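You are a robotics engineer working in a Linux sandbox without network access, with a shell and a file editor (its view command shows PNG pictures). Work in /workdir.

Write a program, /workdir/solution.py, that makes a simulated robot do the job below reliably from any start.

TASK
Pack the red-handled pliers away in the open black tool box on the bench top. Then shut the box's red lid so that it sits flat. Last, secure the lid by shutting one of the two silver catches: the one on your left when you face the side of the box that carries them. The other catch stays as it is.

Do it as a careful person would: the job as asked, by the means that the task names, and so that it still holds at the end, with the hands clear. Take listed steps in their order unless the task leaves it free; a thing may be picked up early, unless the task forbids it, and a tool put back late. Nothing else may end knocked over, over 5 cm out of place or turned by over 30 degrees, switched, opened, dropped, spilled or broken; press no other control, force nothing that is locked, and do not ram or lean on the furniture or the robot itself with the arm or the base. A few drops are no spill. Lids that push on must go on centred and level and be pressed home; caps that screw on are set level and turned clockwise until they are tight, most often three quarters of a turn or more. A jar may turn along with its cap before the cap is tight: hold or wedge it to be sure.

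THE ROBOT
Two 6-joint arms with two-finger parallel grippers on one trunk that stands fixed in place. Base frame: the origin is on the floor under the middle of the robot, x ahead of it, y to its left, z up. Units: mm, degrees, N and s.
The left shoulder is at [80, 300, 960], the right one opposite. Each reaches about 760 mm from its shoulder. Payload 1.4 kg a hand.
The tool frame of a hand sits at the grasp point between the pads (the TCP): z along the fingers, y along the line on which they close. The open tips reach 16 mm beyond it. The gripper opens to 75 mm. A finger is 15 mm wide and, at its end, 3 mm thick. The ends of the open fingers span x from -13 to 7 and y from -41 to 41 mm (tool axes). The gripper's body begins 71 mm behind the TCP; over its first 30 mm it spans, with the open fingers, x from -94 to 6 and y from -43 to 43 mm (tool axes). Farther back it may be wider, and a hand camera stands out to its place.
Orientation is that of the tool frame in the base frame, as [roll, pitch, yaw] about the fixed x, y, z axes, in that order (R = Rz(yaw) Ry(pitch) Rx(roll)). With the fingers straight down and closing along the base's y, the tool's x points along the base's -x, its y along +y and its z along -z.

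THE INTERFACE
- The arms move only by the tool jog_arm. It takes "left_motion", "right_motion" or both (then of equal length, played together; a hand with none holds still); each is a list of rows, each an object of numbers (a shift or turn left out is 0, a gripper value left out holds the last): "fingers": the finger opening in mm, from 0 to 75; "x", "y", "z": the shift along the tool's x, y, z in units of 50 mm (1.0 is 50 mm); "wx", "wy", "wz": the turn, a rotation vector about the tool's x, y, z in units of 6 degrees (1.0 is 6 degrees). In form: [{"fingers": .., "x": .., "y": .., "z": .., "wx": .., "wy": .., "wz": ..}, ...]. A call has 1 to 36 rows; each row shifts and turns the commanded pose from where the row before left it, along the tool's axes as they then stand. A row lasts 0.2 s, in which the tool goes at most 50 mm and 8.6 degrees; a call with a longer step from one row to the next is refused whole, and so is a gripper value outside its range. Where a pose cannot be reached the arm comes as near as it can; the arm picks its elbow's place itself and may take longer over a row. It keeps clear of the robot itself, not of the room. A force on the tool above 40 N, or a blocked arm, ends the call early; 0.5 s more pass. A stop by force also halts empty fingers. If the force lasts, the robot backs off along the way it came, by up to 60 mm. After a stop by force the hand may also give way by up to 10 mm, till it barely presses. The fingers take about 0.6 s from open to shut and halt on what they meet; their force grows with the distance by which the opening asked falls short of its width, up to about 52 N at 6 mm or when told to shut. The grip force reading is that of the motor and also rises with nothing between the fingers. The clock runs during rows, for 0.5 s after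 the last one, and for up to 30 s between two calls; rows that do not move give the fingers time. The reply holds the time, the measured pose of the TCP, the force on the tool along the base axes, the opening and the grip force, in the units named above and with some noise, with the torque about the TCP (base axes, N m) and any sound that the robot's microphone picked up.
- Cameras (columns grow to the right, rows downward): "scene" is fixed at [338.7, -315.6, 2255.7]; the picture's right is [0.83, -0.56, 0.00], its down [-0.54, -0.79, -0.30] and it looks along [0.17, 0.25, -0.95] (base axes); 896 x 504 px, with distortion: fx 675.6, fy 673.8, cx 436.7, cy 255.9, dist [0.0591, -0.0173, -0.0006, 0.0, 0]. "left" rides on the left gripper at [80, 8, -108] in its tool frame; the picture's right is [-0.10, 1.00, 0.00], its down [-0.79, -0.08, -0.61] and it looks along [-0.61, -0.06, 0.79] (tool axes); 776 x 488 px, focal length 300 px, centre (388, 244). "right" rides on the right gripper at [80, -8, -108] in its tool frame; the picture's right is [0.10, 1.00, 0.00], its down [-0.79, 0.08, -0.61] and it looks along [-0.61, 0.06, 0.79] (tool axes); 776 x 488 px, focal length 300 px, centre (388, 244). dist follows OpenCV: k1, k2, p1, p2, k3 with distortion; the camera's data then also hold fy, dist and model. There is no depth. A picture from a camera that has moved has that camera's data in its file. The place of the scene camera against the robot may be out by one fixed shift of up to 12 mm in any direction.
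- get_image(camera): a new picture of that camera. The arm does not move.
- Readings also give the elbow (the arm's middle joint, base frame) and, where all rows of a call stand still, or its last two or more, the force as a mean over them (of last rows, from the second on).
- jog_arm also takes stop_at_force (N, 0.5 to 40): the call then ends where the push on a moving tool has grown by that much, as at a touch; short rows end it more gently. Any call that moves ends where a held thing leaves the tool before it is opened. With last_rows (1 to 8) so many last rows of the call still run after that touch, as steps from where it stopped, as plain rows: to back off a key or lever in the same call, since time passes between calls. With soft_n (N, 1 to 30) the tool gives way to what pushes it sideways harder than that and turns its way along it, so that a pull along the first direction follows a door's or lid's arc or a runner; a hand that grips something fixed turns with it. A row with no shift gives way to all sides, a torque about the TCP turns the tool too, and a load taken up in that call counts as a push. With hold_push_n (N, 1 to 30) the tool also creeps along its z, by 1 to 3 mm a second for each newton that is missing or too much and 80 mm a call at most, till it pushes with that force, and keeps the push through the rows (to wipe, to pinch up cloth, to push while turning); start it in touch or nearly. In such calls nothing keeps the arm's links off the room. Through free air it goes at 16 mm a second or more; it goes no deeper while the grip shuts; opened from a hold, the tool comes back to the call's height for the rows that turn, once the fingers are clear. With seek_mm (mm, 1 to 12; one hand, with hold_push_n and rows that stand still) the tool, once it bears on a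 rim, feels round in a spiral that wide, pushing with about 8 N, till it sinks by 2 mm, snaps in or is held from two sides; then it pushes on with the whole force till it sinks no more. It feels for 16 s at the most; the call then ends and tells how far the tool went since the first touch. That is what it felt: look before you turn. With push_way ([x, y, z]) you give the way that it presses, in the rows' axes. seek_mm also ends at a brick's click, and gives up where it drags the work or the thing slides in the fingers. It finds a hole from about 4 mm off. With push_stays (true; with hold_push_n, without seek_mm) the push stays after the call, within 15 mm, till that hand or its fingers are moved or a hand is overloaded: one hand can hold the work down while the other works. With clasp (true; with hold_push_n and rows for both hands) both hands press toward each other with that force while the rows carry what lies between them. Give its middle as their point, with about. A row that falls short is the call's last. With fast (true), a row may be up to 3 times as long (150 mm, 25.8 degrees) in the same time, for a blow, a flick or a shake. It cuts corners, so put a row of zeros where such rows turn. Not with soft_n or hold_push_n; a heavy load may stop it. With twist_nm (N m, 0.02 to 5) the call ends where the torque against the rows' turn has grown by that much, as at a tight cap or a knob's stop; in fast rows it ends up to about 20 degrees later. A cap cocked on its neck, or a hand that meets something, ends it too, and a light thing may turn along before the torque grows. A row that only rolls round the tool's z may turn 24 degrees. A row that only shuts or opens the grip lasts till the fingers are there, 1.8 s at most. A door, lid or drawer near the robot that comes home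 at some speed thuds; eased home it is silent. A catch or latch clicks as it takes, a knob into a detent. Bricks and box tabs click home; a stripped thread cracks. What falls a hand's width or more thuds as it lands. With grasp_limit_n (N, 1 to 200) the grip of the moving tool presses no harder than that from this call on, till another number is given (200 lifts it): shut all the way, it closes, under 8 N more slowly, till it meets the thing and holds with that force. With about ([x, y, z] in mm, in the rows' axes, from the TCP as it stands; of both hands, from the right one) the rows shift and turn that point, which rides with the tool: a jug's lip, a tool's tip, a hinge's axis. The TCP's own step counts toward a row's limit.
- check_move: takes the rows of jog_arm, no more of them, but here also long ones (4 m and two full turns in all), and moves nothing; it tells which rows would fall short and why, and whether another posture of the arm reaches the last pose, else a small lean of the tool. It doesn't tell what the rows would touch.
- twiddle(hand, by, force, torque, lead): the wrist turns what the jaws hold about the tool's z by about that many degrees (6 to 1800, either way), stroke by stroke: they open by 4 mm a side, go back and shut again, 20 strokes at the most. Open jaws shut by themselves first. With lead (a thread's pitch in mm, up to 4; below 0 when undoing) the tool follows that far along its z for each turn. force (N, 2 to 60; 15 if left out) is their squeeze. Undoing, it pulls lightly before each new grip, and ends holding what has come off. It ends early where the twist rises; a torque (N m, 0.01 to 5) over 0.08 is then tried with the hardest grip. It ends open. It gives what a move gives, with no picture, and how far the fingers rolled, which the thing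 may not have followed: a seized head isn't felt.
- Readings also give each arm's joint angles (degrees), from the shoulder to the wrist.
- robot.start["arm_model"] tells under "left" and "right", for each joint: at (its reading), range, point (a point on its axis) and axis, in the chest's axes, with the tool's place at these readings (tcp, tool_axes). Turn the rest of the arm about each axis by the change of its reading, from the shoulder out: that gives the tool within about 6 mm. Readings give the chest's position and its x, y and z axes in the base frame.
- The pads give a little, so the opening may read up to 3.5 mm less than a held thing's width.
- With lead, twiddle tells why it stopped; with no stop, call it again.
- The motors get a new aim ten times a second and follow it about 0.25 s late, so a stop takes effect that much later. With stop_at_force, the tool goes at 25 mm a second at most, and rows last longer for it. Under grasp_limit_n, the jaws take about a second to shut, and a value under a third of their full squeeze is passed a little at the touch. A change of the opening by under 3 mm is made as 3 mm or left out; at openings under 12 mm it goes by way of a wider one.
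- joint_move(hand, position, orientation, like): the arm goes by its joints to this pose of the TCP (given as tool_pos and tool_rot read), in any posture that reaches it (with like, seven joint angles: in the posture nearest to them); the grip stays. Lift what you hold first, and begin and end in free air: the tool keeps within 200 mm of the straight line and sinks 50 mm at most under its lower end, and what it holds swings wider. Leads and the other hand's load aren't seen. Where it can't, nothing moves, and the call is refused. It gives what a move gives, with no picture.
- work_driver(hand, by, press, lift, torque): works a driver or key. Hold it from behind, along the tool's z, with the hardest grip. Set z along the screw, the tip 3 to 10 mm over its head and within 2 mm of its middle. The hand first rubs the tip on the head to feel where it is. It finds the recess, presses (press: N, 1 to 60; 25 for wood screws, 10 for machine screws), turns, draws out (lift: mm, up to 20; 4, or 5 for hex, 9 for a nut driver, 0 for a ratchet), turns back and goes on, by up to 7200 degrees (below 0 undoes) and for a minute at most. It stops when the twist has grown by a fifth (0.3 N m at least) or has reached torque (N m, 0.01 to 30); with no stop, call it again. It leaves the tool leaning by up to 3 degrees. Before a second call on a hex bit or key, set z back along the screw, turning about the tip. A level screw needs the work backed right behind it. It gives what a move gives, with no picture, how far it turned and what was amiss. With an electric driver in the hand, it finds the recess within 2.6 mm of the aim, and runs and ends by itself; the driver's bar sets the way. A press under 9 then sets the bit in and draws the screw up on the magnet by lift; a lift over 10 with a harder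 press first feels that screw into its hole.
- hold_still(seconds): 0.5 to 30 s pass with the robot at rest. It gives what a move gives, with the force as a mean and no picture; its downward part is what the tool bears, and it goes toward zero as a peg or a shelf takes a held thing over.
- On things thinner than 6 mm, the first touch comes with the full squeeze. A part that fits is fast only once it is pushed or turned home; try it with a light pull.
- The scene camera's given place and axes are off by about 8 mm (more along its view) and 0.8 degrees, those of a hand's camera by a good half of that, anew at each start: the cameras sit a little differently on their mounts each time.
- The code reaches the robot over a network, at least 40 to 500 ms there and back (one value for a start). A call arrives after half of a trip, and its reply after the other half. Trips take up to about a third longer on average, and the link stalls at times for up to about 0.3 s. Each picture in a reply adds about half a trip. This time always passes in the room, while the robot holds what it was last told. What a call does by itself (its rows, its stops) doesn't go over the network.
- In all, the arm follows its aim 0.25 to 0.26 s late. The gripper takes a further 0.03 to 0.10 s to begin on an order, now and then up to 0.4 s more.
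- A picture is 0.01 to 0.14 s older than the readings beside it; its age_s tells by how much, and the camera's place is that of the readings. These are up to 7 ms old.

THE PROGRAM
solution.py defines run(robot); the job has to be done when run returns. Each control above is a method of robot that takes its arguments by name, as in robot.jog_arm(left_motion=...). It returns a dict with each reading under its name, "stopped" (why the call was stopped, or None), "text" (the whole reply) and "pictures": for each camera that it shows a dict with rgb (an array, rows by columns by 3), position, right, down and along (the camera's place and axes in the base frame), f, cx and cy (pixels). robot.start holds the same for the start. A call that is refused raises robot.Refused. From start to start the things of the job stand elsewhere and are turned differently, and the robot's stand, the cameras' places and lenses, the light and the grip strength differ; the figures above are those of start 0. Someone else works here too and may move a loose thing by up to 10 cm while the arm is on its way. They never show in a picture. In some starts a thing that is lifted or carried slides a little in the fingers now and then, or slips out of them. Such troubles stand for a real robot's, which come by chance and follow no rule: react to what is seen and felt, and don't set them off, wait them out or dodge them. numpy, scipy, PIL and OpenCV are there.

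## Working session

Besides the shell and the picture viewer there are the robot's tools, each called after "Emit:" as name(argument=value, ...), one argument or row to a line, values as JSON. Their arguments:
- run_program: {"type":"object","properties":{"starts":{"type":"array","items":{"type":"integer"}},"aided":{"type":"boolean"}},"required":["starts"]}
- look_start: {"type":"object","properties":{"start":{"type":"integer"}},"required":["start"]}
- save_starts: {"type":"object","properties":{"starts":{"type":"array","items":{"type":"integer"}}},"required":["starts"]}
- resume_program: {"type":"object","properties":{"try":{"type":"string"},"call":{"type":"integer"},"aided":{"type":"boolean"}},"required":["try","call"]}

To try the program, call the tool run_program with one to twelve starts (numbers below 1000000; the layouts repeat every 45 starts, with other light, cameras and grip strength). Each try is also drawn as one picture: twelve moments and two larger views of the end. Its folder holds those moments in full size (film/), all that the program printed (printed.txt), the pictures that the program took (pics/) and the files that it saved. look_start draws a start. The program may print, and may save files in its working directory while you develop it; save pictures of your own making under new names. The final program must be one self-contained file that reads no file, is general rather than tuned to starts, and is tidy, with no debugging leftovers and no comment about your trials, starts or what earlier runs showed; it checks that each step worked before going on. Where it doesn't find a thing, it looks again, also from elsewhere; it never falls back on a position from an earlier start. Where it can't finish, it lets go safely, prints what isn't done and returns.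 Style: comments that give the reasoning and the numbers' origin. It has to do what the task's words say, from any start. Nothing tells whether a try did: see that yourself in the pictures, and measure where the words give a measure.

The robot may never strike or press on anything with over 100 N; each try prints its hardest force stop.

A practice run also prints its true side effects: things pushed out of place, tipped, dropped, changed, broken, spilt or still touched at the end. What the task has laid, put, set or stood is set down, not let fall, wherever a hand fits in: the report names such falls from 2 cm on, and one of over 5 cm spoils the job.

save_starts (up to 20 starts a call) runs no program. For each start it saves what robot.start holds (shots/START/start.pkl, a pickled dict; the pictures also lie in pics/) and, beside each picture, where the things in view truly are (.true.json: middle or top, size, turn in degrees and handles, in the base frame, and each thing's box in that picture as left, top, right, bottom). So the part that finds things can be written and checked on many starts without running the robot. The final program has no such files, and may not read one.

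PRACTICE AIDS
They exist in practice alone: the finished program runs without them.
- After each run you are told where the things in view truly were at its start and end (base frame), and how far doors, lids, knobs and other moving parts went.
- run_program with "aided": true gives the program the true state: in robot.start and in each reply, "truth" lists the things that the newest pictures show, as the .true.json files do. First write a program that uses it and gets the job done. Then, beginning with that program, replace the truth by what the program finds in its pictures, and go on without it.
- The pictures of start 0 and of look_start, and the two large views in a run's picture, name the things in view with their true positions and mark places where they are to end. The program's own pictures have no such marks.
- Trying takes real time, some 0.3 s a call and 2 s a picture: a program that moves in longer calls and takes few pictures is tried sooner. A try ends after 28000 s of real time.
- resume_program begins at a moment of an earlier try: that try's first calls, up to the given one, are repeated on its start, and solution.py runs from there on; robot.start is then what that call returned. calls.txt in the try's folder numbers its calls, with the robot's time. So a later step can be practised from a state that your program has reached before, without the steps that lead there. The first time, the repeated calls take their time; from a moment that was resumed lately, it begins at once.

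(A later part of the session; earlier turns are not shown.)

```bash
cd /workdir && cat src/3_rig.py src/4_sight.py
```

```text
# ---------------------------------------------------------------- what the robot knows
# The fingertips lie up to 30 mm from where the motors read them, and the cameras are not quite where
# they are said to be. One Kalman filter therefore estimates, from every picture, the places of the
# things together with the errors of the arms (joint offsets, a shifted shoulder) and of the cameras.

BOX, PLIERS, SCENE = slice(0, 3), slice(3, 6), slice(6, 12)
OFFSETS = {'left': slice(12, 18), 'right': slice(27, 33)}
SHOULDER = {'left': slice(18, 21), 'right': slice(33, 36)}
MOUNT = {'left': slice(21, 27), 'right': slice(36, 42)}
OFFSET_SPREAD = np.array([0.6, 0.5, 0.4, 2.2, 2.0, 2.2])    # adds up to the stated 2 to 6 degrees at the hand
SHOULDER_SPREAD = np.array([9, 4, 2])                       # measured with the hand cameras
MOUNT_SPREAD = np.array([4.5, 4.5, 7, 0.45, 0.45, 0.45])    # a good half of the scene camera's stated errors
SCENE_SPREAD = np.array([10, 10, 14, 0.7, 0.7, 0.7])
FRICTION = np.array([0.15, 0.42, 0.38, 0.42, 0.3, 0.27])    # a little under the degrees by which each joint trails


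def lying(place, height):
    """The pose of a thing that lies at place = (x, y, yaw)."""
    place = np.asarray(place, float)
    return shift(place[..., 0], place[..., 1], height) @ turn('z', place[..., 2])


def box_pose(x):
    return lying(x[BOX], BENCH)


def tool_pose(hand, read_angles, x):
    return Arm(hand, x[SHOULDER[hand]]).tool(read_angles + x[OFFSETS[hand]])


class Belief:
    def __init__(self, x, covariance):
        self.x, self.covariance = x, covariance

    def reset(self, part, value, spread):
        """A belief in which this part is known only so roughly, as after a thing was moved."""
        x, covariance = self.x.copy(), self.covariance.copy()
        x[part] = value
        covariance[part, :] = covariance[:, part] = 0
        covariance[part, part] = np.diag(np.square(spread))
        return Belief(x, covariance)

    def loosen(self, part, spread):
        """A belief in which this part may have drifted by so much."""
        covariance = self.covariance.copy()
        covariance[part, part] += np.diag(np.square(spread))
        return Belief(self.x, covariance)

    def observe(self, view, outline, relative, slack, width, screens=(), bend=lambda d, points: points):
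        """Match an outline whose pose in the camera's frame is relative(x), give or take slack (mm, degrees).

        A seventh parameter is left to bend it. Returns the match and the belief that follows from it."""
        expected = relative(self.x)
        slope = slopes(lambda x: difference(expected, relative(x)), self.x)
        root = np.linalg.cholesky(slope @ self.covariance @ slope.T + np.diag(np.repeat(slack, 3) ** 2))
        match = Match(view, outline, lambda d: expected @ displacement(d[..., :6] @ root.T), bend, 7, width, screens)
        gain = self.covariance @ slope.T @ np.linalg.inv(root).T
        learnt = np.eye(6) - np.linalg.inv(np.eye(7) + match.information)[:6, :6]
        return match, Belief(self.x + gain @ match.d[:6], self.covariance - gain @ learnt @ gain.T)


class Rig:
    """The robot, moved and read in true coordinates as far as the belief knows them."""

    def __init__(self, robot):
        self.robot, self.reading, self.clicked = robot, robot.start, False
        arm = np.r_[OFFSET_SPREAD, SHOULDER_SPREAD, MOUNT_SPREAD]
        self.belief = Belief(np.zeros(42), np.diag(np.r_[np.ones(6), SCENE_SPREAD, arm, arm] ** 2))
        self.mount = {hand: inverse(self.read_pose(hand)) @ given_pose(robot.start['pictures'][hand]) for hand in SIDE}
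        self.command = {hand: self.read_angles(hand) for hand in SIDE}
        self.lag = {hand: np.zeros(6) for hand in SIDE}
        self.bias = {hand: np.zeros(6) for hand in SIDE}
        self.astray = {hand: False for hand in SIDE}
        self.load = {hand: None for hand in SIDE}   # the pliers' pose in the tool's frame, while it holds them

    def read_pose(self, hand):
        pose = shift(*self.reading[hand + '_tool_pos'])
        pose[:3, :3] = Rotation.from_euler('xyz', self.reading[hand + '_tool_rot'], degrees=True).as_matrix()
        return pose

    def read_angles(self, hand):
        """From the tool's pose, which is read more finely than the joints are."""
        return Arm(hand).joints(self.read_pose(hand))

    def arm(self, hand):
        return Arm(hand, self.belief.x[SHOULDER[hand]])

    def angles(self, hand):
        return self.read_angles(hand) + self.belief.x[OFFSETS[hand]]

    def tool(self, hand):
        return self.arm(hand).tool(self.angles(hand))

    def opening(self, hand):
        return self.reading[hand + '_width']

    def holds(self, hand):
        return self.load[hand] is not None

    def picture(self, camera, hands=SIDE):
        """A new view with these hands' arms masked, and the camera's pose as a function of the filter's state."""
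        view = View(self.robot.get_image(camera=camera)['pictures'][camera])
        if camera == 'scene':
            def pose(x):
                return view.given @ displacement(x[SCENE])
        else:
            q = Arm(camera).joints(view.given @ inverse(self.mount[camera]))

            def pose(x):
                return tool_pose(camera, q, x) @ self.mount[camera] @ displacement(x[MOUNT[camera]])
        view.pose, view.pose_for = pose(self.belief.x), pose
        for hand in hands:
            for centres, radii in self.arm(hand).parts(self.angles(hand), self.opening(hand))[:4 if hand == camera else None]:
                view.hide_balls(centres, radii, 6)
        if camera in SIDE:      # the fingers' square roots, which loom large so near the lens
            width = self.opening(camera) / 2 + 27
            view.hide(carry(self.tool(camera), corners((-40, -width, -72), (6, width, -62))), 6)
        return view

    def learn_mount(self, hand, views):
        """The fingers stand still in their camera's pictures, and stay dark where all else is bright at times."""
        view = View(self.robot.start['pictures'][hand])
        view.maps = np.min([view.maps] + [v.maps for v in views], 0)
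        match, belief = self.belief.observe(view, fingers_outline(self.opening(hand)),
                                            lambda x: inverse(self.mount[hand] @ displacement(x[MOUNT[hand]])), (0.4, 0.1), 2)
        if match.share > 0.8:
            self.belief = belief
        return match.share > 0.8

    def jog(self, motions, **options):
        """Play rows, given for each hand that moves; False if the robot stopped short."""
        return self.note(self.robot.jog_arm(**{hand + '_motion': rows for hand, rows in motions.items()}, **options))

    def note(self, reading):
        self.reading = reading
        self.clicked = self.clicked or 'click' in reading['text'].partition('heard:')[2]
        for hand in SIDE:
            if self.opening(hand) < 9:      # the pliers are nowhere thinner than 13 mm, so they have slipped out
                self.load[hand] = None
            if reading['stopped'] or hand + ' hand out of reach' in reading['text']:
                self.lose_aim(hand)         # a stop leaves both aims where the tools have got to
        return not reading['stopped'] and 'out of reach' not in reading['text']

    def lose_aim(self, hand):
        self.command[hand], self.lag[hand], self.bias[hand] = self.read_angles(hand), np.zeros(6), np.zeros(6)
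        self.astray[hand] = True

    def fix_aim(self, hand):
        """Rows are steps from the aim, which a stop leaves unknown by the joints' sag. A joint move sets it outright."""
        self.lose_aim(hand)
        command = self.command[hand] + Arm(hand).give(self.angles(hand), PLIERS_WEIGHT * self.holds(hand))
        pose = Arm(hand).tool(command)
        turned = Rotation.from_matrix(pose[:3, :3]).as_euler('xyz', degrees=True)
        with contextlib.suppress(self.robot.Refused):       # as at the very end of the arm's reach
            if self.note(self.robot.joint_move(hand=hand, position=pose[:3, 3].tolist(), orientation=turned.tolist(),
                                               like=list(self.reading[hand + '_joint angles']))):
                self.command[hand], self.astray[hand] = command, False

    def grip(self, hand, opening, force=200):
        self.jog({hand: [{'fingers': float(opening)}, {}, {}]}, grasp_limit_n=force)
        return self.opening(hand)

    def aim(self, hand, commands, pace=30):
        """Lead the motors through these joint angles at so many mm a row; False if the robot stopped short."""
        commands = np.vstack([self.command[hand], np.clip(commands, JOINT_LOW, JOINT_HIGH)])
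        fine = resample(commands, np.linspace(0, 1, 20 * len(commands)))
        poses = Arm(hand).tool(fine)
        steps = difference(poses[:-1], poses[1:])
        cost = np.r_[0, np.cumsum(np.maximum(length(steps[:, :3]) / pace, length(steps[:, 3:]) / min(7, pace / 3)) + 1e-9)]
        count = int(cost[-1]) + 2
        marks = np.r_[0, np.linspace(0.4 / count, 1 - 0.4 / count, count), 1] * cost[-1]    # short first and last rows
        rows = rows_through(hand, resample(fine, np.interp(marks, cost, np.linspace(0, 1, len(fine))))) + [{}]
        drift = np.sqrt(cost[-1] * pace / 500)      # the errors change a little with the posture
        self.belief = self.belief.loosen(OFFSETS[hand], 0.1 * drift * OFFSET_SPREAD).loosen(SHOULDER[hand], [drift] * 3)
        for first in range(0, len(rows), 36):
            if not self.jog({hand: rows[first:first + 36]}):
                return False
        self.command[hand] = commands[-1]
        return True

    def squeeze(self, forces):
        """Hands that already touch something push harder by these forces, and ease off again.

        It is all one call, so that the pushes rise and fall together and none outlasts it."""
        shares = np.r_[np.linspace(0, 1, 7), 1, np.linspace(1, 0, 7)][:, None]
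        return self.jog({hand: rows_through(hand, self.command[hand] + shares * Arm(hand).give(self.angles(hand), force))
                         for hand, force in forces.items()})

    def follow(self, hand, path, pace=30, push=(0, 0, 0)):
        """Go through these true joint angles, leading each joint by its friction; push is a force (N) at each."""
        commands, last = [], self.angles(hand)
        for q, force in zip(path, np.broadcast_to(push + PLIERS_WEIGHT * self.holds(hand), (len(path), 3))):
            self.lag[hand] = np.clip(self.lag[hand] + 3 * (q - last), -FRICTION, FRICTION)
            commands.append(q - self.belief.x[OFFSETS[hand]] + self.bias[hand] + self.lag[hand] + Arm(hand).give(q, force))
            last = q
        return self.aim(hand, commands, pace)

    def settle(self, hand, tool, tolerance=2.0):
        """In free air, work off what the soft joints are short of the place they were last sent to."""
        for _ in range(4):
            miss = tool[:3, 3] - self.tool(hand)[:3, 3]
            if not tolerance < length(miss) < 20:       # more than that is no sag, but a stop
                break
            # The elbow sticks and then jumps by a degree, so the other joints do most of it.
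            slope = slopes(lambda q: Arm(hand).tool(q)[:3, 3], self.angles(hand))
            shares = slope.T * np.array([1, 1, 0.4, 3, 3, 0])[:, None]
            step = 0.9 * shares @ np.linalg.solve(slope @ shares + np.eye(3), miss)
            lag = np.clip(self.lag[hand] + 3 * step, -FRICTION, FRICTION)
            command = self.command[hand] + step + lag - self.lag[hand]
            self.bias[hand], self.lag[hand] = self.bias[hand] + step, lag
            self.aim(hand, [command], 8)

    def line(self, hand, tool, pace=10, push=(0, 0, 0)):
        """Straight to a pose."""
        here = self.tool(hand)
        poses = here @ displacement(np.linspace(0, 1, 9)[1:, None] * difference(here, tool))
        return self.follow(hand, self.arm(hand).joints(poses), pace, push)

    def place(self, hand, tool, tolerance=2.0):
        """Straight to a pose in free air, and exactly."""
        for _ in range(2):
            self.line(hand, tool)
            self.settle(hand, tool, tolerance)
            if length((self.tool(hand) - tool)[:3, 3]) < 20:
                return
        raise Trouble('the %s hand does not get to its place' % hand)


def resample(points, shares):
    return np.stack([np.interp(shares, np.linspace(0, 1, len(points)), column) for column in points.T], -1)


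def rows_through(hand, commands):
    poses = Arm(hand).tool(commands)
    steps = difference(poses[:-1], poses[1:]) / (50, 50, 50, 6, 6, 6)
    return [dict(zip(('x', 'y', 'z', 'wx', 'wy', 'wz'), step.tolist())) for step in steps]


# ---------------------------------------------------------------- finding the things

CELL = 4.0      # of a map of the bench within the right arm's reach, at the height of flat things
CELLS = np.stack(np.meshgrid(np.arange(420, 920, CELL), np.arange(-760, 200, CELL), BENCH + 6, indexing='ij'), -1)[:, :, 0]


def first_of_the_best(tries):
    """Of (match, belief) pairs that fit about equally well, the earliest, which assumes the least change."""
    most = max(match.found for match, _ in tries)
    return next(pair for pair in tries if pair[0].found >= 0.92 * most)


class Sight(Rig):
    """Keeps track of the box, the pliers and what lies about them."""

    def __init__(self, robot):
        super().__init__(robot)
        self.lid, self.box_known = LID_OPEN, False
        self.spread, self.pliers_known = 0.0, False
        self.clutter = np.zeros(CELLS.shape[:2], bool)

    @property
    def box(self):
        return box_pose(self.belief.x)

    @property
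    def pliers(self):
        return lying(self.belief.x[PLIERS], BENCH + PLIERS_HEIGHT)

    def box_blocks(self):
        return (body_blocks(self.box) + lid_block(self.box, self.lid) + lid_fittings(self.box, self.lid)
                + catch_block(self.box, LEFT_CATCH) + catch_block(self.box, RIGHT_CATCH))

    def look(self, camera):
        """Take a picture, and bring the belief up to date by the box's outline in it."""
        view = self.picture(camera)
        tries = [self.match_box(view, self.belief)] if self.box_known else []
        if not tries or (tries[0][0].seen > 60 and tries[0][0].share < 0.55):
            # Not where it was, or not seen yet. A place elsewhere has to fit clearly better.
            tries += [self.match_box(view, self.belief.reset(BOX, place, (25, 25, 7))) for place in self.box_guesses(view)]
        scores = [match.found * (1.3 if self.box_known and i == 0 else 1) for i, (match, _) in enumerate(tries)]
        view.has_box = False
        if tries:
            match, belief = tries[int(np.argmax(scores))]
            if match.found >= 25 and match.share >= 0.5:
                self.belief, self.box_known, view.has_box = belief, True, True
                view.pose = view.pose_for(belief.x)
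        return view

    def box_stayed(self, hand):
        """A last look before the hand closes in. It refines the box's place, unless someone has moved that altogether."""
        ends = [(-200, 0, 0), (200, 0, 0)]
        before = carry(self.box, ends)
        if not self.look(hand).has_box:
            self.look('scene')
        return length(carry(self.box, ends) - before).max() < 20

    def match_box(self, view, belief, lid=None):
        return belief.observe(view, lambda eye: box_outline(eye, self.lid if lid is None else lid),
                              lambda x: inverse(view.pose_for(x)) @ box_pose(x), (1.0, 0.2), 5)

    def fit_lid(self, camera):
        """Take a picture, and settle which of these angles the lid stands at: shut, ajar or open."""
        view = self.picture(camera)
        tries = [self.match_box(view, self.belief, lid) + (lid,) for lid in (0, 6, 12, LID_OPEN)]
        match, belief, lid = max(tries, key=lambda t: t[0].found * t[0].share)
        if match.found < 40 or match.share < 0.55:
            return False
        self.belief, self.lid = belief, lid
        return True

    def box_guesses(self, view):
        """Places to try, from the large red patches: one of them is the lid."""
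        lid_middle = carry(lid_frame(self.lid), [(0, 0, RIM + 35)])[0]
        for patch in red_patches(view)[:2]:
            x, y, _ = np.median(view.on_level(patch, BENCH + lid_middle[2]), 0)
            if len(patch) > 1500 and 400 < x < 1000 and abs(y) < 560:
                for yaw in range(-54, 55, 18):
                    yield (*((x, y) - carry(turn('z', yaw), [lid_middle])[0, :2]), yaw)

    def match_pliers(self, view, belief, pose, slack, spread):
        """As Belief.observe, for pliers at pose(x) that stand open by about so much; the match tells by how much."""
        match, belief = belief.observe(view, pliers_outline, lambda x: inverse(view.pose_for(x)) @ pose(x), slack, 3,
                                       self.box_blocks(), lambda d, points: spread_out(points, spread + 5 * d[..., 6]))
        match.spread = max(0.0, spread + 5 * match.d[6])
        match.good = match.found >= 35 and match.share > 0.62
        return match, belief

    def pliers_guesses(self, view, height, inside):
        """Places and spreads to try, from each red patch that may be a handle."""
        lid = (self.box @ lid_frame(self.lid), (-212, -125, RIM - 12), (212, 116, LID_TOP + 12))
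        for patch in red_patches(view):
            spots = view.on_level(patch, height)
            spots = spots[~behind(view.pose[:3, 3], spots, *lid)]
            if len(spots) < 0.7 * len(patch):
                continue
            x, y, _ = middle = (np.percentile(spots, 5, 0) + np.percentile(spots, 95, 0)) / 2
            in_box = block_distance(middle[None], *solid_box(self.box)[0])[0] < 0
            if in_box == inside and 440 < x < 950 and -750 < y < 450:
                # Its long axis gives that handle's direction, but not its sign, nor which handle it is.
                axis = np.linalg.eigh(np.cov(spots[:, :2].T))[1][:, 1]
                guesses = []
                for flip, side, spread in itertools.product((0, 180), (-1, 1), (0, 24)):
                    yaw = np.degrees(np.arctan2(axis[1], axis[0])) + flip + side * (spread / 2 + 3)
                    handle = spread_out(np.array([(-35, 19 * side, 0)]), spread)
                    guesses.append(((*carry(lying((x, y, yaw), 0), -handle)[0, :2], yaw), spread))
                yield guesses

    def find_pliers(self, view, inside=False):
        """Search a view for the pliers, lying on the bench or else inside the box."""
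        height = BENCH + PLIERS_HEIGHT + inside * BOX_FLOOR

        def attempt(belief, spread):
            return self.match_pliers(view, belief, lambda x: lying(x[PLIERS], height), (1.0, 0.5), spread)

        tries = []
        if self.pliers_known and not inside:
            tries.append(attempt(self.belief.loosen(PLIERS, (4, 4, 2)), self.spread))
            match = tries[0][0]     # where they are expected, less will do: from close by only part of them shows
            match.good = match.found >= 25 and match.share > 0.5
        for guesses in itertools.islice(self.pliers_guesses(view, height, inside), 4):
            if any(match.good and match.share > 0.8 for match, _ in tries):
                break
            tries += [attempt(self.belief.reset(PLIERS, place, (12, 12, 6)), spread) for place, spread in guesses]
        tries = [(match, belief) for match, belief in tries if match.good]
        if tries:
            match, self.belief = first_of_the_best(tries)
            self.spread, self.pliers_known = match.spread, True
            view.pose = view.pose_for(self.belief.x)
            self.note_clutter(view)
        return bool(tries)

    def note_clutter(self, view):
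        """Map the sharp edges on the bench: those of other things, and its own. Stains and shadows are softer."""
        light, square = np.log(view.rgb + 15), np.ones((5, 5), np.uint8)
        sharp = (cv2.dilate(light, square) - cv2.erode(light, square)).max(-1) > 0.24
        hidden = cv2.dilate(view.hidden, square, iterations=10) > 0
        eye, points = view.pose[:3, 3], CELLS.reshape(-1, 3)
        pixels = view.project(points)
        seen = view.shows(pixels) & (sample(hidden[None], 0, pixels.round()) == 0) & (unit(eye - points)[:, 2] > 0.6)
        for frame, low, high in self.box_blocks() + solid_box(self.box):
            seen &= ~behind(eye, points, frame, np.subtract(low, 15), np.add(high, 15))
        self.clutter.flat[seen] = sample(sharp[None], 0, pixels[seen].round())
        self.clutter.flat[length(points[:, None] - pliers_balls(self.pliers, self.spread)[0]).min(1) < 22] = False

    def free_room(self, points):
        """How far these points are, over the bench, from anything on that map. Hollows under 80 mm count as full."""
        near = ndimage.distance_transform_edt(np.pad(~self.clutter, 1)) * CELL <= 40
        room = 40 - ndimage.distance_transform_edt(near) * CELL
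        return ndimage.map_coordinates(room, 1 + np.moveaxis(points - CELLS[0, 0], -1, 0)[:2] / CELL, order=1, mode='nearest')
```

```bash
cd /workdir && cat src/5_moves.py src/8_run.py
```

```text
# ---------------------------------------------------------------- moving about

def pointing(place, heading, tilt, roll=0.0):
    """A tool pose whose fingers lean from straight down toward a heading."""
    return shift(*np.moveaxis(place, -1, 0)) @ turn('z', heading) @ turn('y', -np.asarray(tilt)) @ DOWN @ turn('z', roll)


def resting(hand):
    """Drawn back from the bench, out of the other arm's way and the scene camera's."""
    return pointing(np.array([270, 340.0 * SIDE[hand], 1010]), 10 * SIDE[hand], 10)


class Mover(Sight):
    """Plans and drives collision-free moves."""

    def obstacles(self, hand):
        """All that a hand passes at a distance: flat things on the bench count as a 20 mm layer."""
        other = OTHER[hand]
        return (bench_block(20) + room_blocks(self.box) + self.box_blocks() + self.arm(other).blocks(self.angles(other))
                + ([(self.tool(other) @ self.load[other], (-88, -28, -8), (88, 28, 8))] if self.holds(other) else []))

    def balls(self, hand, q):
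        return self.arm(hand).balls(q, self.opening(hand), self.load[hand])

    def over_bench(self, hand, q):
        """How far in from the bench's edge the carried pliers are: should they slip out, they must not reach the floor."""
        return (self.arm(hand).tool(q) @ self.load[hand])[..., 0, 3] - BENCH_EDGE if self.holds(hand) else np.inf

    def route(self, hand, goal, blocks):
        """A path of joint angles: straight, or bent as little as keeps 35 mm clear (less near its ends)."""
        start, t = self.angles(hand), np.linspace(0, 1, 21)[:, None]

        def path(bends):
            return start + t * (goal - start) + 3 * t * (1 - t) * ((1 - t) * bends[..., None, :6] + t * bends[..., None, 6:])

        def room(bends):
            q = path(bends)
            return least(clearance(self.balls(hand, q), blocks), 35 + joint_room(q), 20 + self.over_bench(hand, q) / 3)

        bends = np.zeros(12)
        straight = room(bends)
        wanted = least(35, straight[0] - 2 + 120 * t[:, 0], straight[-1] - 2 + 120 * t[::-1, 0])
        if (straight < wanted).any():
            reach = np.tile([50, 70, 70, 70, 50, 50], 2)
            bends, _ = maximise(lambda b: np.minimum((room(b) - wanted).min(-1), 0) - 0.06 * length(b), -reach, reach, 120, 12)
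            if (room(bends) < np.minimum(wanted - 2, 15)).any():
                raise Trouble('the %s arm has no clear way' % hand)
        return path(bends)

    def travel(self, hand, tool, pace=35):
        """Through free air to a pose. A slip in either hand stops the robot, but is no reason not to go on."""
        for _ in range(3):
            if self.astray[hand]:
                self.fix_aim(hand)
            self.bias[hand] = np.zeros(6)
            path = self.route(hand, self.arm(hand).joints(tool), self.obstacles(hand))
            if self.follow(hand, path[1:], pace) or length((self.tool(hand) - tool)[:3, 3]) < 20:
                return
            if 'left the tool' not in (self.reading['stopped'] or ''):
                break
        raise Trouble('the %s arm was stopped on its way' % hand)

    def parked(self, hand):
        return length((self.tool(hand) - resting(hand))[:3, 3]) < 40

    def park(self, hand):
        if not self.parked(hand) and not self.holds(hand):
            self.travel(hand, resting(hand))

    def lift_off(self, hand):
        """Ease a push, then draw the fingers back along themselves."""
        clear = self.tool(hand) @ shift(z=-50)
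        for _ in range(3):      # the robot stops once if it takes the lid for a held thing that slips
            if self.follow(hand, [self.angles(hand)], 12) and self.line(hand, clear):
                break

    def face(self, hand, target, eye, roll=0.0):
        """Bring the hand's camera as near to eye as is safe, so that a point shows above the fingers in its picture."""
        arm, blocks = self.arm(hand), self.obstacles(hand)

        def score(q):
            camera = arm.tool(q) @ self.mount[hand]
            sight = unit(carry(inverse(camera), [target])[..., 0, :])
            room = clearance(self.balls(hand, q), blocks)
            return (4 * np.minimum(room - 50, 0) - length(camera[..., :3, 3] - eye)
                    - 400 * length(sight - unit(np.array([0, -0.36, 1]))) - 0.5 * np.abs(q[..., 5] - roll))

        q, _ = maximise(score, (-60, -30, 35, -70, 25, -100), (75, 90, 150, 75, 155, 100), 150)
        self.travel(hand, arm.tool(q))

    def view_from(self, hand, target, eye, roll=0.0):
        self.face(hand, target, eye, roll)
        return self.look(hand)

    def find_box(self):
        self.look('scene')
        for hand in SIDE:       # a wrist may start right beside the open lid, so it draws back more than it rises
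            self.line(hand, shift(x=-70, z=40) @ self.tool(hand), 25)
        for _ in range(3):
            if self.look('scene').has_box:
                return
            for hand in SIDE:
                self.line(hand, resting(hand), 25)
                if self.look(hand).has_box:
                    return
        raise Trouble('the tool box was not found')

    def survey(self):
        """Look the scene over afresh, with both arms out of the picture."""
        for hand in SIDE:
            self.park(hand)
        self.belief = self.belief.loosen(BOX, (8, 8, 2))
        return self.look('scene')

    def calibrate(self, hand):
        """Views of the box from several sides, with the wrist turned differently, give the arm's errors."""
        self.grip(hand, OPEN)
        middle, side = carry(self.box, [(-40, 40, 110)])[0], SIDE[hand]
        eyes = [(340, 260 * side, 1200), (400, middle[1] + 80 * side, 1260), (480, middle[1] + 400 * side, 1180)]
        before, views = self.belief, []
        for round_ in range(3):
            views += [self.view_from(hand, middle, np.add(eye, (-40 * round_, 0, 40 * round_)), roll * (-1) ** round_)
                      for eye, roll in zip(eyes, (0, 40, -40))]
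            # Go through them again, the clearest first, so that no doubtful one misleads the rest.
            self.belief = before
            mounted, left = self.learn_mount(hand, views), list(views)
            while left:
                tries = [self.match_box(view, self.belief) + (view,) for view in left]
                match, belief, view = max(tries, key=lambda t: t[0].found * t[0].share ** 3)
                if match.found < 40 or match.share < 0.6:
                    break
                self.belief = belief
                left.remove(view)
            if len(views) - len(left) >= 3 and (mounted or round_ == 2):
                return
        raise Trouble("the %s hand's camera does not find the tool box" % hand)


# ---------------------------------------------------------------- the job

def get_ready(arms):
    arms.find_box()
    for hand in SIDE:
        arms.park(OTHER[hand])
        arms.calibrate(hand)


def stand_clear(arms):
    """Draw back from whatever the hands are at, the one that pushes first. A hand with the pliers keeps them."""
    for hand in ('right', 'left'):
        if not arms.parked(hand) and not arms.holds(hand):
            if arms.reading[hand + '_grip_force'] > 5 and arms.opening(hand) > 9:
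                arms.grip(hand, OPEN)
            arms.lift_off(hand)
    for hand in ('right', 'left'):
        arms.park(hand)


def attempt(arms, step, *more):
    """Carry out a step; what went wrong, if anything."""
    try:
        step(arms, *more)
    except (Trouble, arms.robot.Refused) as trouble:
        return str(trouble)


STEPS = [(get_ready, 'finding the tool box'), (pack_pliers, 'packing the pliers'),
         (shut_lid, 'shutting the lid'), (shut_catch, 'shutting the left catch')]


def run(robot):
    arms = Mover(robot)
    for i, (step, _) in enumerate(STEPS):
        for _ in range(4):      # each step takes up its work from whatever state it finds
            trouble = attempt(arms, step)
            if not trouble:
                break
            if arms.box_known:
                attempt(arms, stand_clear)
                attempt(arms, Mover.survey)
        else:
            print('Not done: %s; %s.' % (', '.join(name for _, name in STEPS[i:]), trouble))
            break
    for hand in filter(arms.holds, SIDE):
        if attempt(arms, put_back, hand) or arms.holds(hand):
            print('The %s hand still has the pliers, as it found no place to set them down.' % hand)
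    if arms.box_known and attempt(arms, stand_clear):
        print('The hands are not drawn back.')
```

```bash
cd /workdir && cat src/6_pliers.py
```

```text
# ---------------------------------------------------------------- picking up the pliers

PAD = shift(-2, 0, 9)       # where the pads meet the pliers while the fingertips stand on the bench
HANDLES, JAWS = -32.0, 58.0
ENOUGH_ROOM = 12.0          # twice the error with which a hand is placed
# A grasp is (x, heading, tilt, lean): the fingers close across the pliers at x, and slant along them by tilt.
# Between these places the pliers taper and slip out. A sideways lean gains reach, but lifts one fingertip.
GRASPS = np.array([(x, heading, tilt, lean) for x, most in ((HANDLES - 14, 4), (HANDLES + 6, 4), (JAWS, 10))
                   for heading, tilt, lean in itertools.product((0, 180), (0, 12, 24, 32, 38, 43), (0, -most, most))], float)


def grasp(x, heading, tilt, lean=0.0):
    """The tool in the pliers' frame."""
    return shift(x) @ turn('x', lean) @ turn('z', heading) @ turn('y', -tilt) @ DOWN @ inverse(PAD)


def grasp_opening(x, spread):
    return np.minimum(pliers_width(x, spread) + 26, OPEN)


def hover(tool):
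    """The fingertips some 25 mm above anything flat, and a little drawn back, which saves reach."""
    return shift(z=26) @ tool @ shift(z=-16)


def touch_down(arms, hand, tool):
    """From just above, until the fingertips or their load bear lightly on what is under them. False if that is too high up."""
    arms.line(hand, tool, 8)
    if (arms.tool(hand) - tool)[2, 3] > 35:
        return False
    arms.load[hand] = None
    arms.follow(hand, [arms.angles(hand)], 8, (0, 0, -2.5))
    return True


def rate_grasps(arms, pliers, spread, cost):
    """The room that each of GRASPS leaves, and its merit. One with a high cost is only a last resort."""
    x, _, tilt, lean = GRASPS.T
    tool, spread = pliers[..., None, :, :] @ grasp(*GRASPS.T), np.asarray(spread)[..., None]
    arm, opening, blocks = arms.arm('right'), grasp_opening(x, spread), room_blocks(arms.box) + arms.box_blocks()
    rooms = [2.5 * (opening - pliers_width(x, spread)) - 25]
    for pose in (tool, hover(tool)):
        q, room = arm.reach(pose)
        balls = arm.balls(q, OPEN)
        rooms += [room, clearance(balls, blocks), 8 + clearance(balls, bench_block(14), BEYOND_FINGERS)]
    tips = least(*[arms.free_room((tool @ shift(0, side * (opening / 2 + 2), 9))[..., :3, 3]) for side in (-1, 1)])
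    room = least(*rooms, 3 + np.maximum(tips, 0), np.maximum(30 - 3 * cost, 4))
    return room, np.minimum(room, 24) - 0.5 * cost - 0.08 * np.abs(tilt - 38) - 0.4 * np.abs(lean)


def still_there(arms):
    """A last close look. It refines the pliers' place, unless someone has moved them altogether."""
    before = pliers_balls(arms.pliers, arms.spread)[0]
    return arms.find_pliers(arms.look('right')) and length(pliers_balls(arms.pliers, arms.spread)[0] - before).max() < 22


def pick_up(arms, plan):
    arms.grip('right', grasp_opening(plan[0], arms.spread))
    arms.travel('right', hover(arms.pliers @ grasp(*plan)))
    if not still_there(arms):
        return False
    tool = arms.pliers @ grasp(*plan)
    arms.place('right', hover(tool), 2.5)
    touch_down(arms, 'right', tool)
    if abs(arms.grip('right', 0) - pliers_width(plan[0])) < 6:
        arms.load['right'], arms.spread = inverse(grasp(*plan[:3])), 0.0
    else:
        arms.grip('right', grasp_opening(plan[0], arms.spread))
    arms.line('right', hover(tool))
    return arms.holds('right')


# ---------------------------------------------------------------- drawing the pliers within reach
# Far off, the hand can only close crosswise to the arm. Pliers that lie otherwise, or are hemmed in,
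# are first swung round with the shut fingertips. A push from outside also shuts their handles.

SWINGS = np.array(list(itertools.product((-1, 1), (-66, -46, -22, 8, 36, 60), (20, 40, 65, 95))), float)    # side, x, mm
POSTURES = np.array(list(itertools.product((0, -25, 18, 35), (0, 25, 40, 48, 53, 57), (0, -45, 45, -65, 65, -90, 90))), float)


def swung(pliers, swing, share):
    """The pliers after this share of a push square on their side. A thing that slides on a table turns about the
    point r^2 / d beyond its centre of friction (x = 10), where d is the push's lever and r its support's radius."""
    side, x, distance = np.moveaxis(swing, -1, 0)
    centre = 10 - 52 ** 2 / (x - 10)
    return pliers @ shift(centre) @ turn('z', -side * np.degrees(share * distance / (x - centre))) @ shift(-centre)


def hook(pliers, spread, swing, posture, share):
    """The tool at this share of a swing; at 0 it is still clear of the pliers."""
    (side, x, _), (veer, tilt, roll) = np.moveaxis(swing, -1, 0), np.moveaxis(posture, -1, 0)
    start, now = pliers @ shift(x), swung(pliers, swing, share)
    heading = Arm('right').bearing(start[..., :3, 3]) + veer
    # Fingers that slant across the pliers meet them before their tips do.
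    fingers = pointing(np.zeros(3), heading, tilt)[..., :3, 2]
    slant = np.maximum(side * (fingers * now[..., :3, 1]).sum(-1) / -fingers[..., 2], 0)
    aside = pliers_width(x) / 2 + 4 + 10 * slant if share else pliers_width(x, spread) / 2 + 13 + 6 * slant
    return pointing((now @ shift(x, side * aside, TIP_RADIUS - PLIERS_HEIGHT))[..., :3, 3], heading, tilt, roll) @ inverse(TIP)


def plan_swing(arms, cost, merit_now):
    """The swing that leaves the best grasp, or comes nearest to one, and shoves the pliers against nothing. None if none helps."""
    arm, blocks, rooms = arms.arm('right'), room_blocks(arms.box) + arms.box_blocks(), []
    tools = [hook(arms.pliers, arms.spread, SWINGS[:, None], POSTURES, share) for share in (0, 0.5, 1)]
    for tool in tools + [hover(tools[0])]:
        q, room = arm.reach(tool)
        balls = arm.balls(q, 0)
        rooms += [room, clearance(balls, blocks), 8 + clearance(balls, bench_block(16), BEYOND_FINGERS)]
    room = least(*rooms)
    landing = arms.free_room((tools[0] @ TIP)[..., :3, 3])
    ease = 4 * np.minimum(room - 16, 0) + 3 * np.minimum(landing - 12, 0) - np.abs(POSTURES) @ (0.03, 0.05, 0.01)

    poses = np.stack([swung(arms.pliers, SWINGS, share) for share in np.linspace(0, 1, 7)])
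    centres, radii = pliers_balls(poses)
    intrusion = np.maximum(0, -least((arms.free_room(centres) - radii - 3).min(-1), poses[..., 0, 3] - BENCH_EDGE - 45,
                                     clearance((centres, radii), solid_box(arms.box)) - 12))
    merit = rate_grasps(arms, poses[-1], arms.spread * (SWINGS[:, 1] > 0), cost)[1].max(-1)
    gain = merit - 6 * np.sqrt(np.maximum(ENOUGH_ROOM - merit, 0)) - 0.8 * np.minimum(merit, 0)
    value = (gain - 3 * (intrusion.max(0) - intrusion[0]) - 0.04 * SWINGS[:, 2])[:, None] + ease
    value[(room < 4) | (merit < merit_now + 3)[:, None]] = -np.inf
    swing, posture = np.unravel_index(value.argmax(), value.shape)
    return (SWINGS[swing], POSTURES[posture]) if np.isfinite(value.max()) else None


def nudge(arms, plan):
    def tool(share):
        return hook(arms.pliers, arms.spread, *plan, share)

    arms.grip('right', 0)
    arms.travel('right', hover(tool(0)))
    arms.settle('right', hover(tool(0)), 3)
    touch_down(arms, 'right', tool(0))
    level = shift(z=(arms.tool('right') - tool(0))[2, 3].clip(-6, 6))
    stroke = np.stack([level @ tool(share) for share in np.linspace(0.1, 1, 10)])
    arms.follow('right', arms.arm('right').joints(stroke), 8, (0, 0, -2.5))
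    arms.follow('right', [arms.angles('right')], 8)
    arms.line('right', hover(arms.tool('right')))
    after = swung(arms.pliers, plan[0], 1)
    arms.belief = arms.belief.reset(PLIERS, (*after[:2, 3], np.degrees(np.arctan2(after[1, 0], after[0, 0]))), (15, 15, 10))


# ---------------------------------------------------------------- laying the pliers down

def box_floor(arms):
    return arms.box @ shift(z=BOX_FLOOR)


def plan_lay(arms, hand, load, spot):
    """Joint angles at which this hand has the pliers lying near a spot, and the room that they leave."""
    arm, blocks, level = arms.arm(hand), room_blocks(arms.box) + arms.box_blocks(), spot[2, 3]
    opening = grasp_opening(inverse(load)[0, 3], 0) - 8

    def lowered(plan):
        x, y, veer, tilt, roll = np.moveaxis(plan, -1, 0)
        place = (spot @ shift(x, y))[..., :3, 3]
        tool = pointing(place, arm.bearing(place) + veer, tilt, roll)
        tips = carry(tool, [(0, side * (opening / 2 - 7), 11) for side in (-1, 1)]), TIP_RADIUS
        lowest = least(*[(centres[..., 2] - radii).min(-1) for centres, radii in (pliers_balls(tool @ load), tips)])
        return shift(z=level - lowest) @ tool

    def rate(plan):
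        tool = lowered(plan)
        q, room = arm.reach(tool)
        balls = arm.balls(q, opening, load)
        room = least(room + 2, clearance(balls, blocks), 12 + clearance(balls, bench_block(level - BENCH), BEYOND_FINGERS), 24)
        # One end may touch first. Their middle then has this far to sink; 20 mm would count as a fall.
        sink = (tool @ load @ shift(12))[..., 2, 3] - level - PLIERS_HEIGHT
        return room - 0.2 * sink - 2 * np.maximum(sink - 16, 0)

    plan, room = maximise(rate, (-70, -50, -35, 30, -60), (30, 50, 35, 62, 60), 250, 12)
    return arm.joints(lowered(plan)), room


def plan_descent(arms, hand, bottom):
    """A path of joint angles from above the box's rim down to the angles bottom."""
    blocks, t = room_blocks(arms.box) + arms.box_blocks(), np.linspace(1, 0, 9)[:, None]

    def score(top):
        q = bottom + t[:-1] * (top[:, None] - bottom)
        balls = arms.balls(hand, q)
        rising = clearance(balls, bench_block(BOX_FLOOR)) + 30 - 110 * t[:-1, 0]
        on_the_way = least(clearance(balls, blocks) + 5 - 15 * t[:-1, 0], rising, joint_room(q), arms.over_bench(hand, q)).min(-1)
        above = clearance(arms.balls(hand, top), solid_box(arms.box))
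        return least(on_the_way, above - 5, 2 * (top[:, 2] - 20), 25) - 0.02 * length(top - bottom)

    top, _ = maximise(score, bottom - (15, 50, 15, 60, 25, 25), bottom + (15, 0, 50, 30, 25, 25), 150, 12)
    return bottom + t * (top - bottom)


def lay_down(arms, hand, spot):
    path = plan_descent(arms, hand, plan_lay(arms, hand, arms.load[hand], spot)[0])
    box, tools = arms.box, arms.arm(hand).tool(path)
    arms.travel(hand, tools[0], 25)
    if not arms.holds(hand) or not arms.box_stayed(hand):
        return
    tools = arms.box @ inverse(box) @ tools
    path, opening = arms.arm(hand).joints(tools), min(arms.opening(hand) + 18, OPEN)
    arms.place(hand, tools[0], 4)
    if arms.follow(hand, path[1:-1], 12) and touch_down(arms, hand, tools[-1]):
        # In a slack grip the pliers turn and sink till they lie flat, however they have slid on the way.
        arms.grip(hand, 0, 2)
        arms.grip(hand, opening)
    reached = min(length(path - arms.angles(hand)).argmin(), len(path) - 2)
    arms.follow(hand, path[reached::-1], 12)
    if arms.holds(hand):
        raise Trouble('the hand does not get down far enough to let go')


def put_back(arms, hand):
    """If the job is given up: onto the bench in front of the catches, which both arms reach."""
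    lay_down(arms, hand, shift(620, arms.box[1, 3] - 270, BENCH))


# ---------------------------------------------------------------- from hand to hand
# The pliers lie within the right arm's reach only, but often only the left arm reaches the box's floor.

def plan_handover(arms):
    """The room that it leaves, here and in the box; the right tool's pose; the face of the pliers that the left comes from, and its grasp."""
    left, right, load, held = arms.arm('left'), arms.arm('right'), arms.load['right'], inverse(arms.load['right'])
    blocks, plans = bench_block(20) + room_blocks(arms.box) + arms.box_blocks() + solid_box(arms.box), []
    for face in (0, 180):       # the hands meet in a V on the same face, or side by side on opposite faces
        taking = grasp(JAWS if held[0, 3] < 0 else HANDLES, face + 180 * (held[0, 0] < 0), 40) @ shift(z=4)

        def score(q):
            giver = right.tool(q)
            taker, rooms = giver @ load @ turn('x', face) @ taking, [arms.over_bench('right', q) - 25]
            for giver_back, taker_back in ((0, 70), (0, 0), (60, 0)):
                right_q, right_room = right.reach(giver @ shift(z=-giver_back))
                left_q, left_room = left.reach(taker @ shift(z=-taker_back))
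                balls = right.balls(right_q, OPEN, load if taker_back else None), left.balls(left_q, OPEN)
                rooms += [gap(*balls), least(right_room, left_room, clearance(balls[0], blocks), clearance(balls[1], blocks)) - 10]
            return least(*rooms, 30) - 0.02 * (giver[:, 2, 3] - 1050)

        q, room = maximise(score, (-60, -10, 30, -80, 10, -110), (10, 80, 140, 80, 170, 110), 120, 12)
        in_box = plan_lay(arms, 'left', inverse(taking), box_floor(arms))[1]
        plans.append((min(room - 4, in_box), right.tool(q), face, taking))
    return max(plans, key=lambda plan: plan[0] - plan[2] / 90)


def see_load(arms):
    """The left camera measures how the pliers sit in the right hand, since they may have slid."""
    view, q, load = arms.picture('left', ['left']), arms.read_angles('right'), arms.load['right']
    tries = [arms.match_pliers(view, arms.belief, lambda x: tool_pose('right', q, x) @ load, slack, 0.0)
             for slack in ((3, 4), (8, 8), (14, 14))]
    match, belief = first_of_the_best(tries)
    if match.found >= 40 and match.share > 0.5:     # the fingers hide part of them
        arms.belief = belief
        arms.load['right'] = inverse(arms.tool('right')) @ view.pose_for(belief.x) @ match.place(match.d)


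def hand_over(arms, giver, face, taking):
    """Pass the pliers to the left hand, which first has a look square at that face of them."""
    def pliers():
        return arms.tool('right') @ arms.load['right'] @ turn('x', face)

    arms.grip('left', OPEN)
    arms.travel('right', giver, 25)
    for _ in range(3):
        if arms.holds('right'):
            arms.face('left', *carry(pliers(), [(0, 0, 0), (taking[0, 3], 0, 220)]))
        if arms.holds('right'):
            see_load(arms)
            arms.travel('left', pliers() @ taking @ shift(z=-70))
        if not arms.holds('right'):
            return
        tool = pliers() @ taking
        arms.place('left', tool @ shift(z=-35), 3)
        arms.line('left', tool, 8)
        if abs(arms.grip('left', 0) - pliers_width(taking[0, 3])) < 6:
            arms.load = {'left': inverse(taking), 'right': None}
            for hand in SIDE:       # the weight passes from one soft arm to the other
                arms.follow(hand, [arms.angles(hand)], 8)
            arms.grip('right', OPEN)
            arms.line('right', arms.tool('right') @ shift(z=-60))
            arms.park('right')
            return
        arms.grip('left', OPEN)
        arms.line('left', tool @ shift(z=-70))
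    raise Trouble('the left hand does not get hold of the pliers')


# ---------------------------------------------------------------- packing the pliers

def see_on_bench(arms):
    """Find the pliers with the right hand's camera: where they were, where the scene camera has them, or anywhere within reach."""
    def look_at(place):
        eye = (shift(*place) @ turn('z', Arm('right').bearing(place)) @ shift(-130, 0, 240))[:3, 3]
        return arms.find_pliers(arms.view_from('right', place, eye))

    arms.park('left')
    if arms.pliers_known and look_at(arms.pliers[:3, 3]):
        return True
    if arms.find_pliers(arms.survey()) and look_at(arms.pliers[:3, 3]):
        return True
    return any(look_at(np.array([660, y, BENCH])) and look_at(arms.pliers[:3, 3]) for y in (-500, -300, -100))


def see_in_box(arms, hand):
    for eye in ((-200, -20, 360), (-120, -60, 400)):
        if arms.find_pliers(arms.view_from(hand, *carry(arms.box, [(-20, 0, 0), eye])), inside=True):
            return True
    return arms.find_pliers(arms.survey(), inside=True)


def rate_lays(arms):
    """How much room each of GRASPS would cost in the box. None does if the left hand can take the pliers there."""
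    left = plan_lay(arms, 'left', inverse(grasp(JAWS, 180, 40)), box_floor(arms))[1]
    if left > ENOUGH_ROOM:
        return np.zeros(len(GRASPS))
    rooms = np.array([plan_lay(arms, 'right', inverse(grasp(*plan)), box_floor(arms))[1] for plan in GRASPS[::3]])
    rooms = np.repeat(np.minimum(np.maximum(rooms, left), ENOUGH_ROOM + 4), 3)
    return rooms.max() - rooms


def take_pliers(arms):
    """Get the pliers into the right hand. False if they are nowhere on the bench."""
    cost, failures = rate_lays(arms), np.zeros(len(GRASPS))
    for _ in range(12):
        if not see_on_bench(arms):
            return False
        room, merit = rate_grasps(arms, arms.pliers, arms.spread, cost + 2.5 * failures)
        swing = plan_swing(arms, cost, merit.max()) if room.max() < ENOUGH_ROOM else None
        if swing:
            nudge(arms, swing)
            failures[:] = 0
        elif room.max() < 3:
            raise Trouble('the pliers lie where the hand cannot get at them')
        elif pick_up(arms, GRASPS[merit.argmax()]):
            return True
        else:
            failures += (GRASPS[:, :2] == GRASPS[merit.argmax(), :2]).all(1)
    raise Trouble('the hand gets no hold on the pliers')


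def pack_pliers(arms):
    for _ in range(6):
        if not any(map(arms.holds, SIDE)) and not take_pliers(arms):
            if see_in_box(arms, 'right'):       # they may have slipped out right over it
                return
            raise Trouble('the pliers were not found')
        if arms.holds('right'):
            room = plan_lay(arms, 'right', arms.load['right'], box_floor(arms))[1]
            if room < ENOUGH_ROOM:
                left_room, *handover = plan_handover(arms)
                if left_room > room + 2:
                    hand_over(arms, *handover)
        for hand in filter(arms.holds, SIDE):
            lay_down(arms, hand, box_floor(arms))
            if not arms.holds(hand) and see_in_box(arms, hand):
                arms.park('right')
                return
    raise Trouble('the pliers did not get into the box')
```

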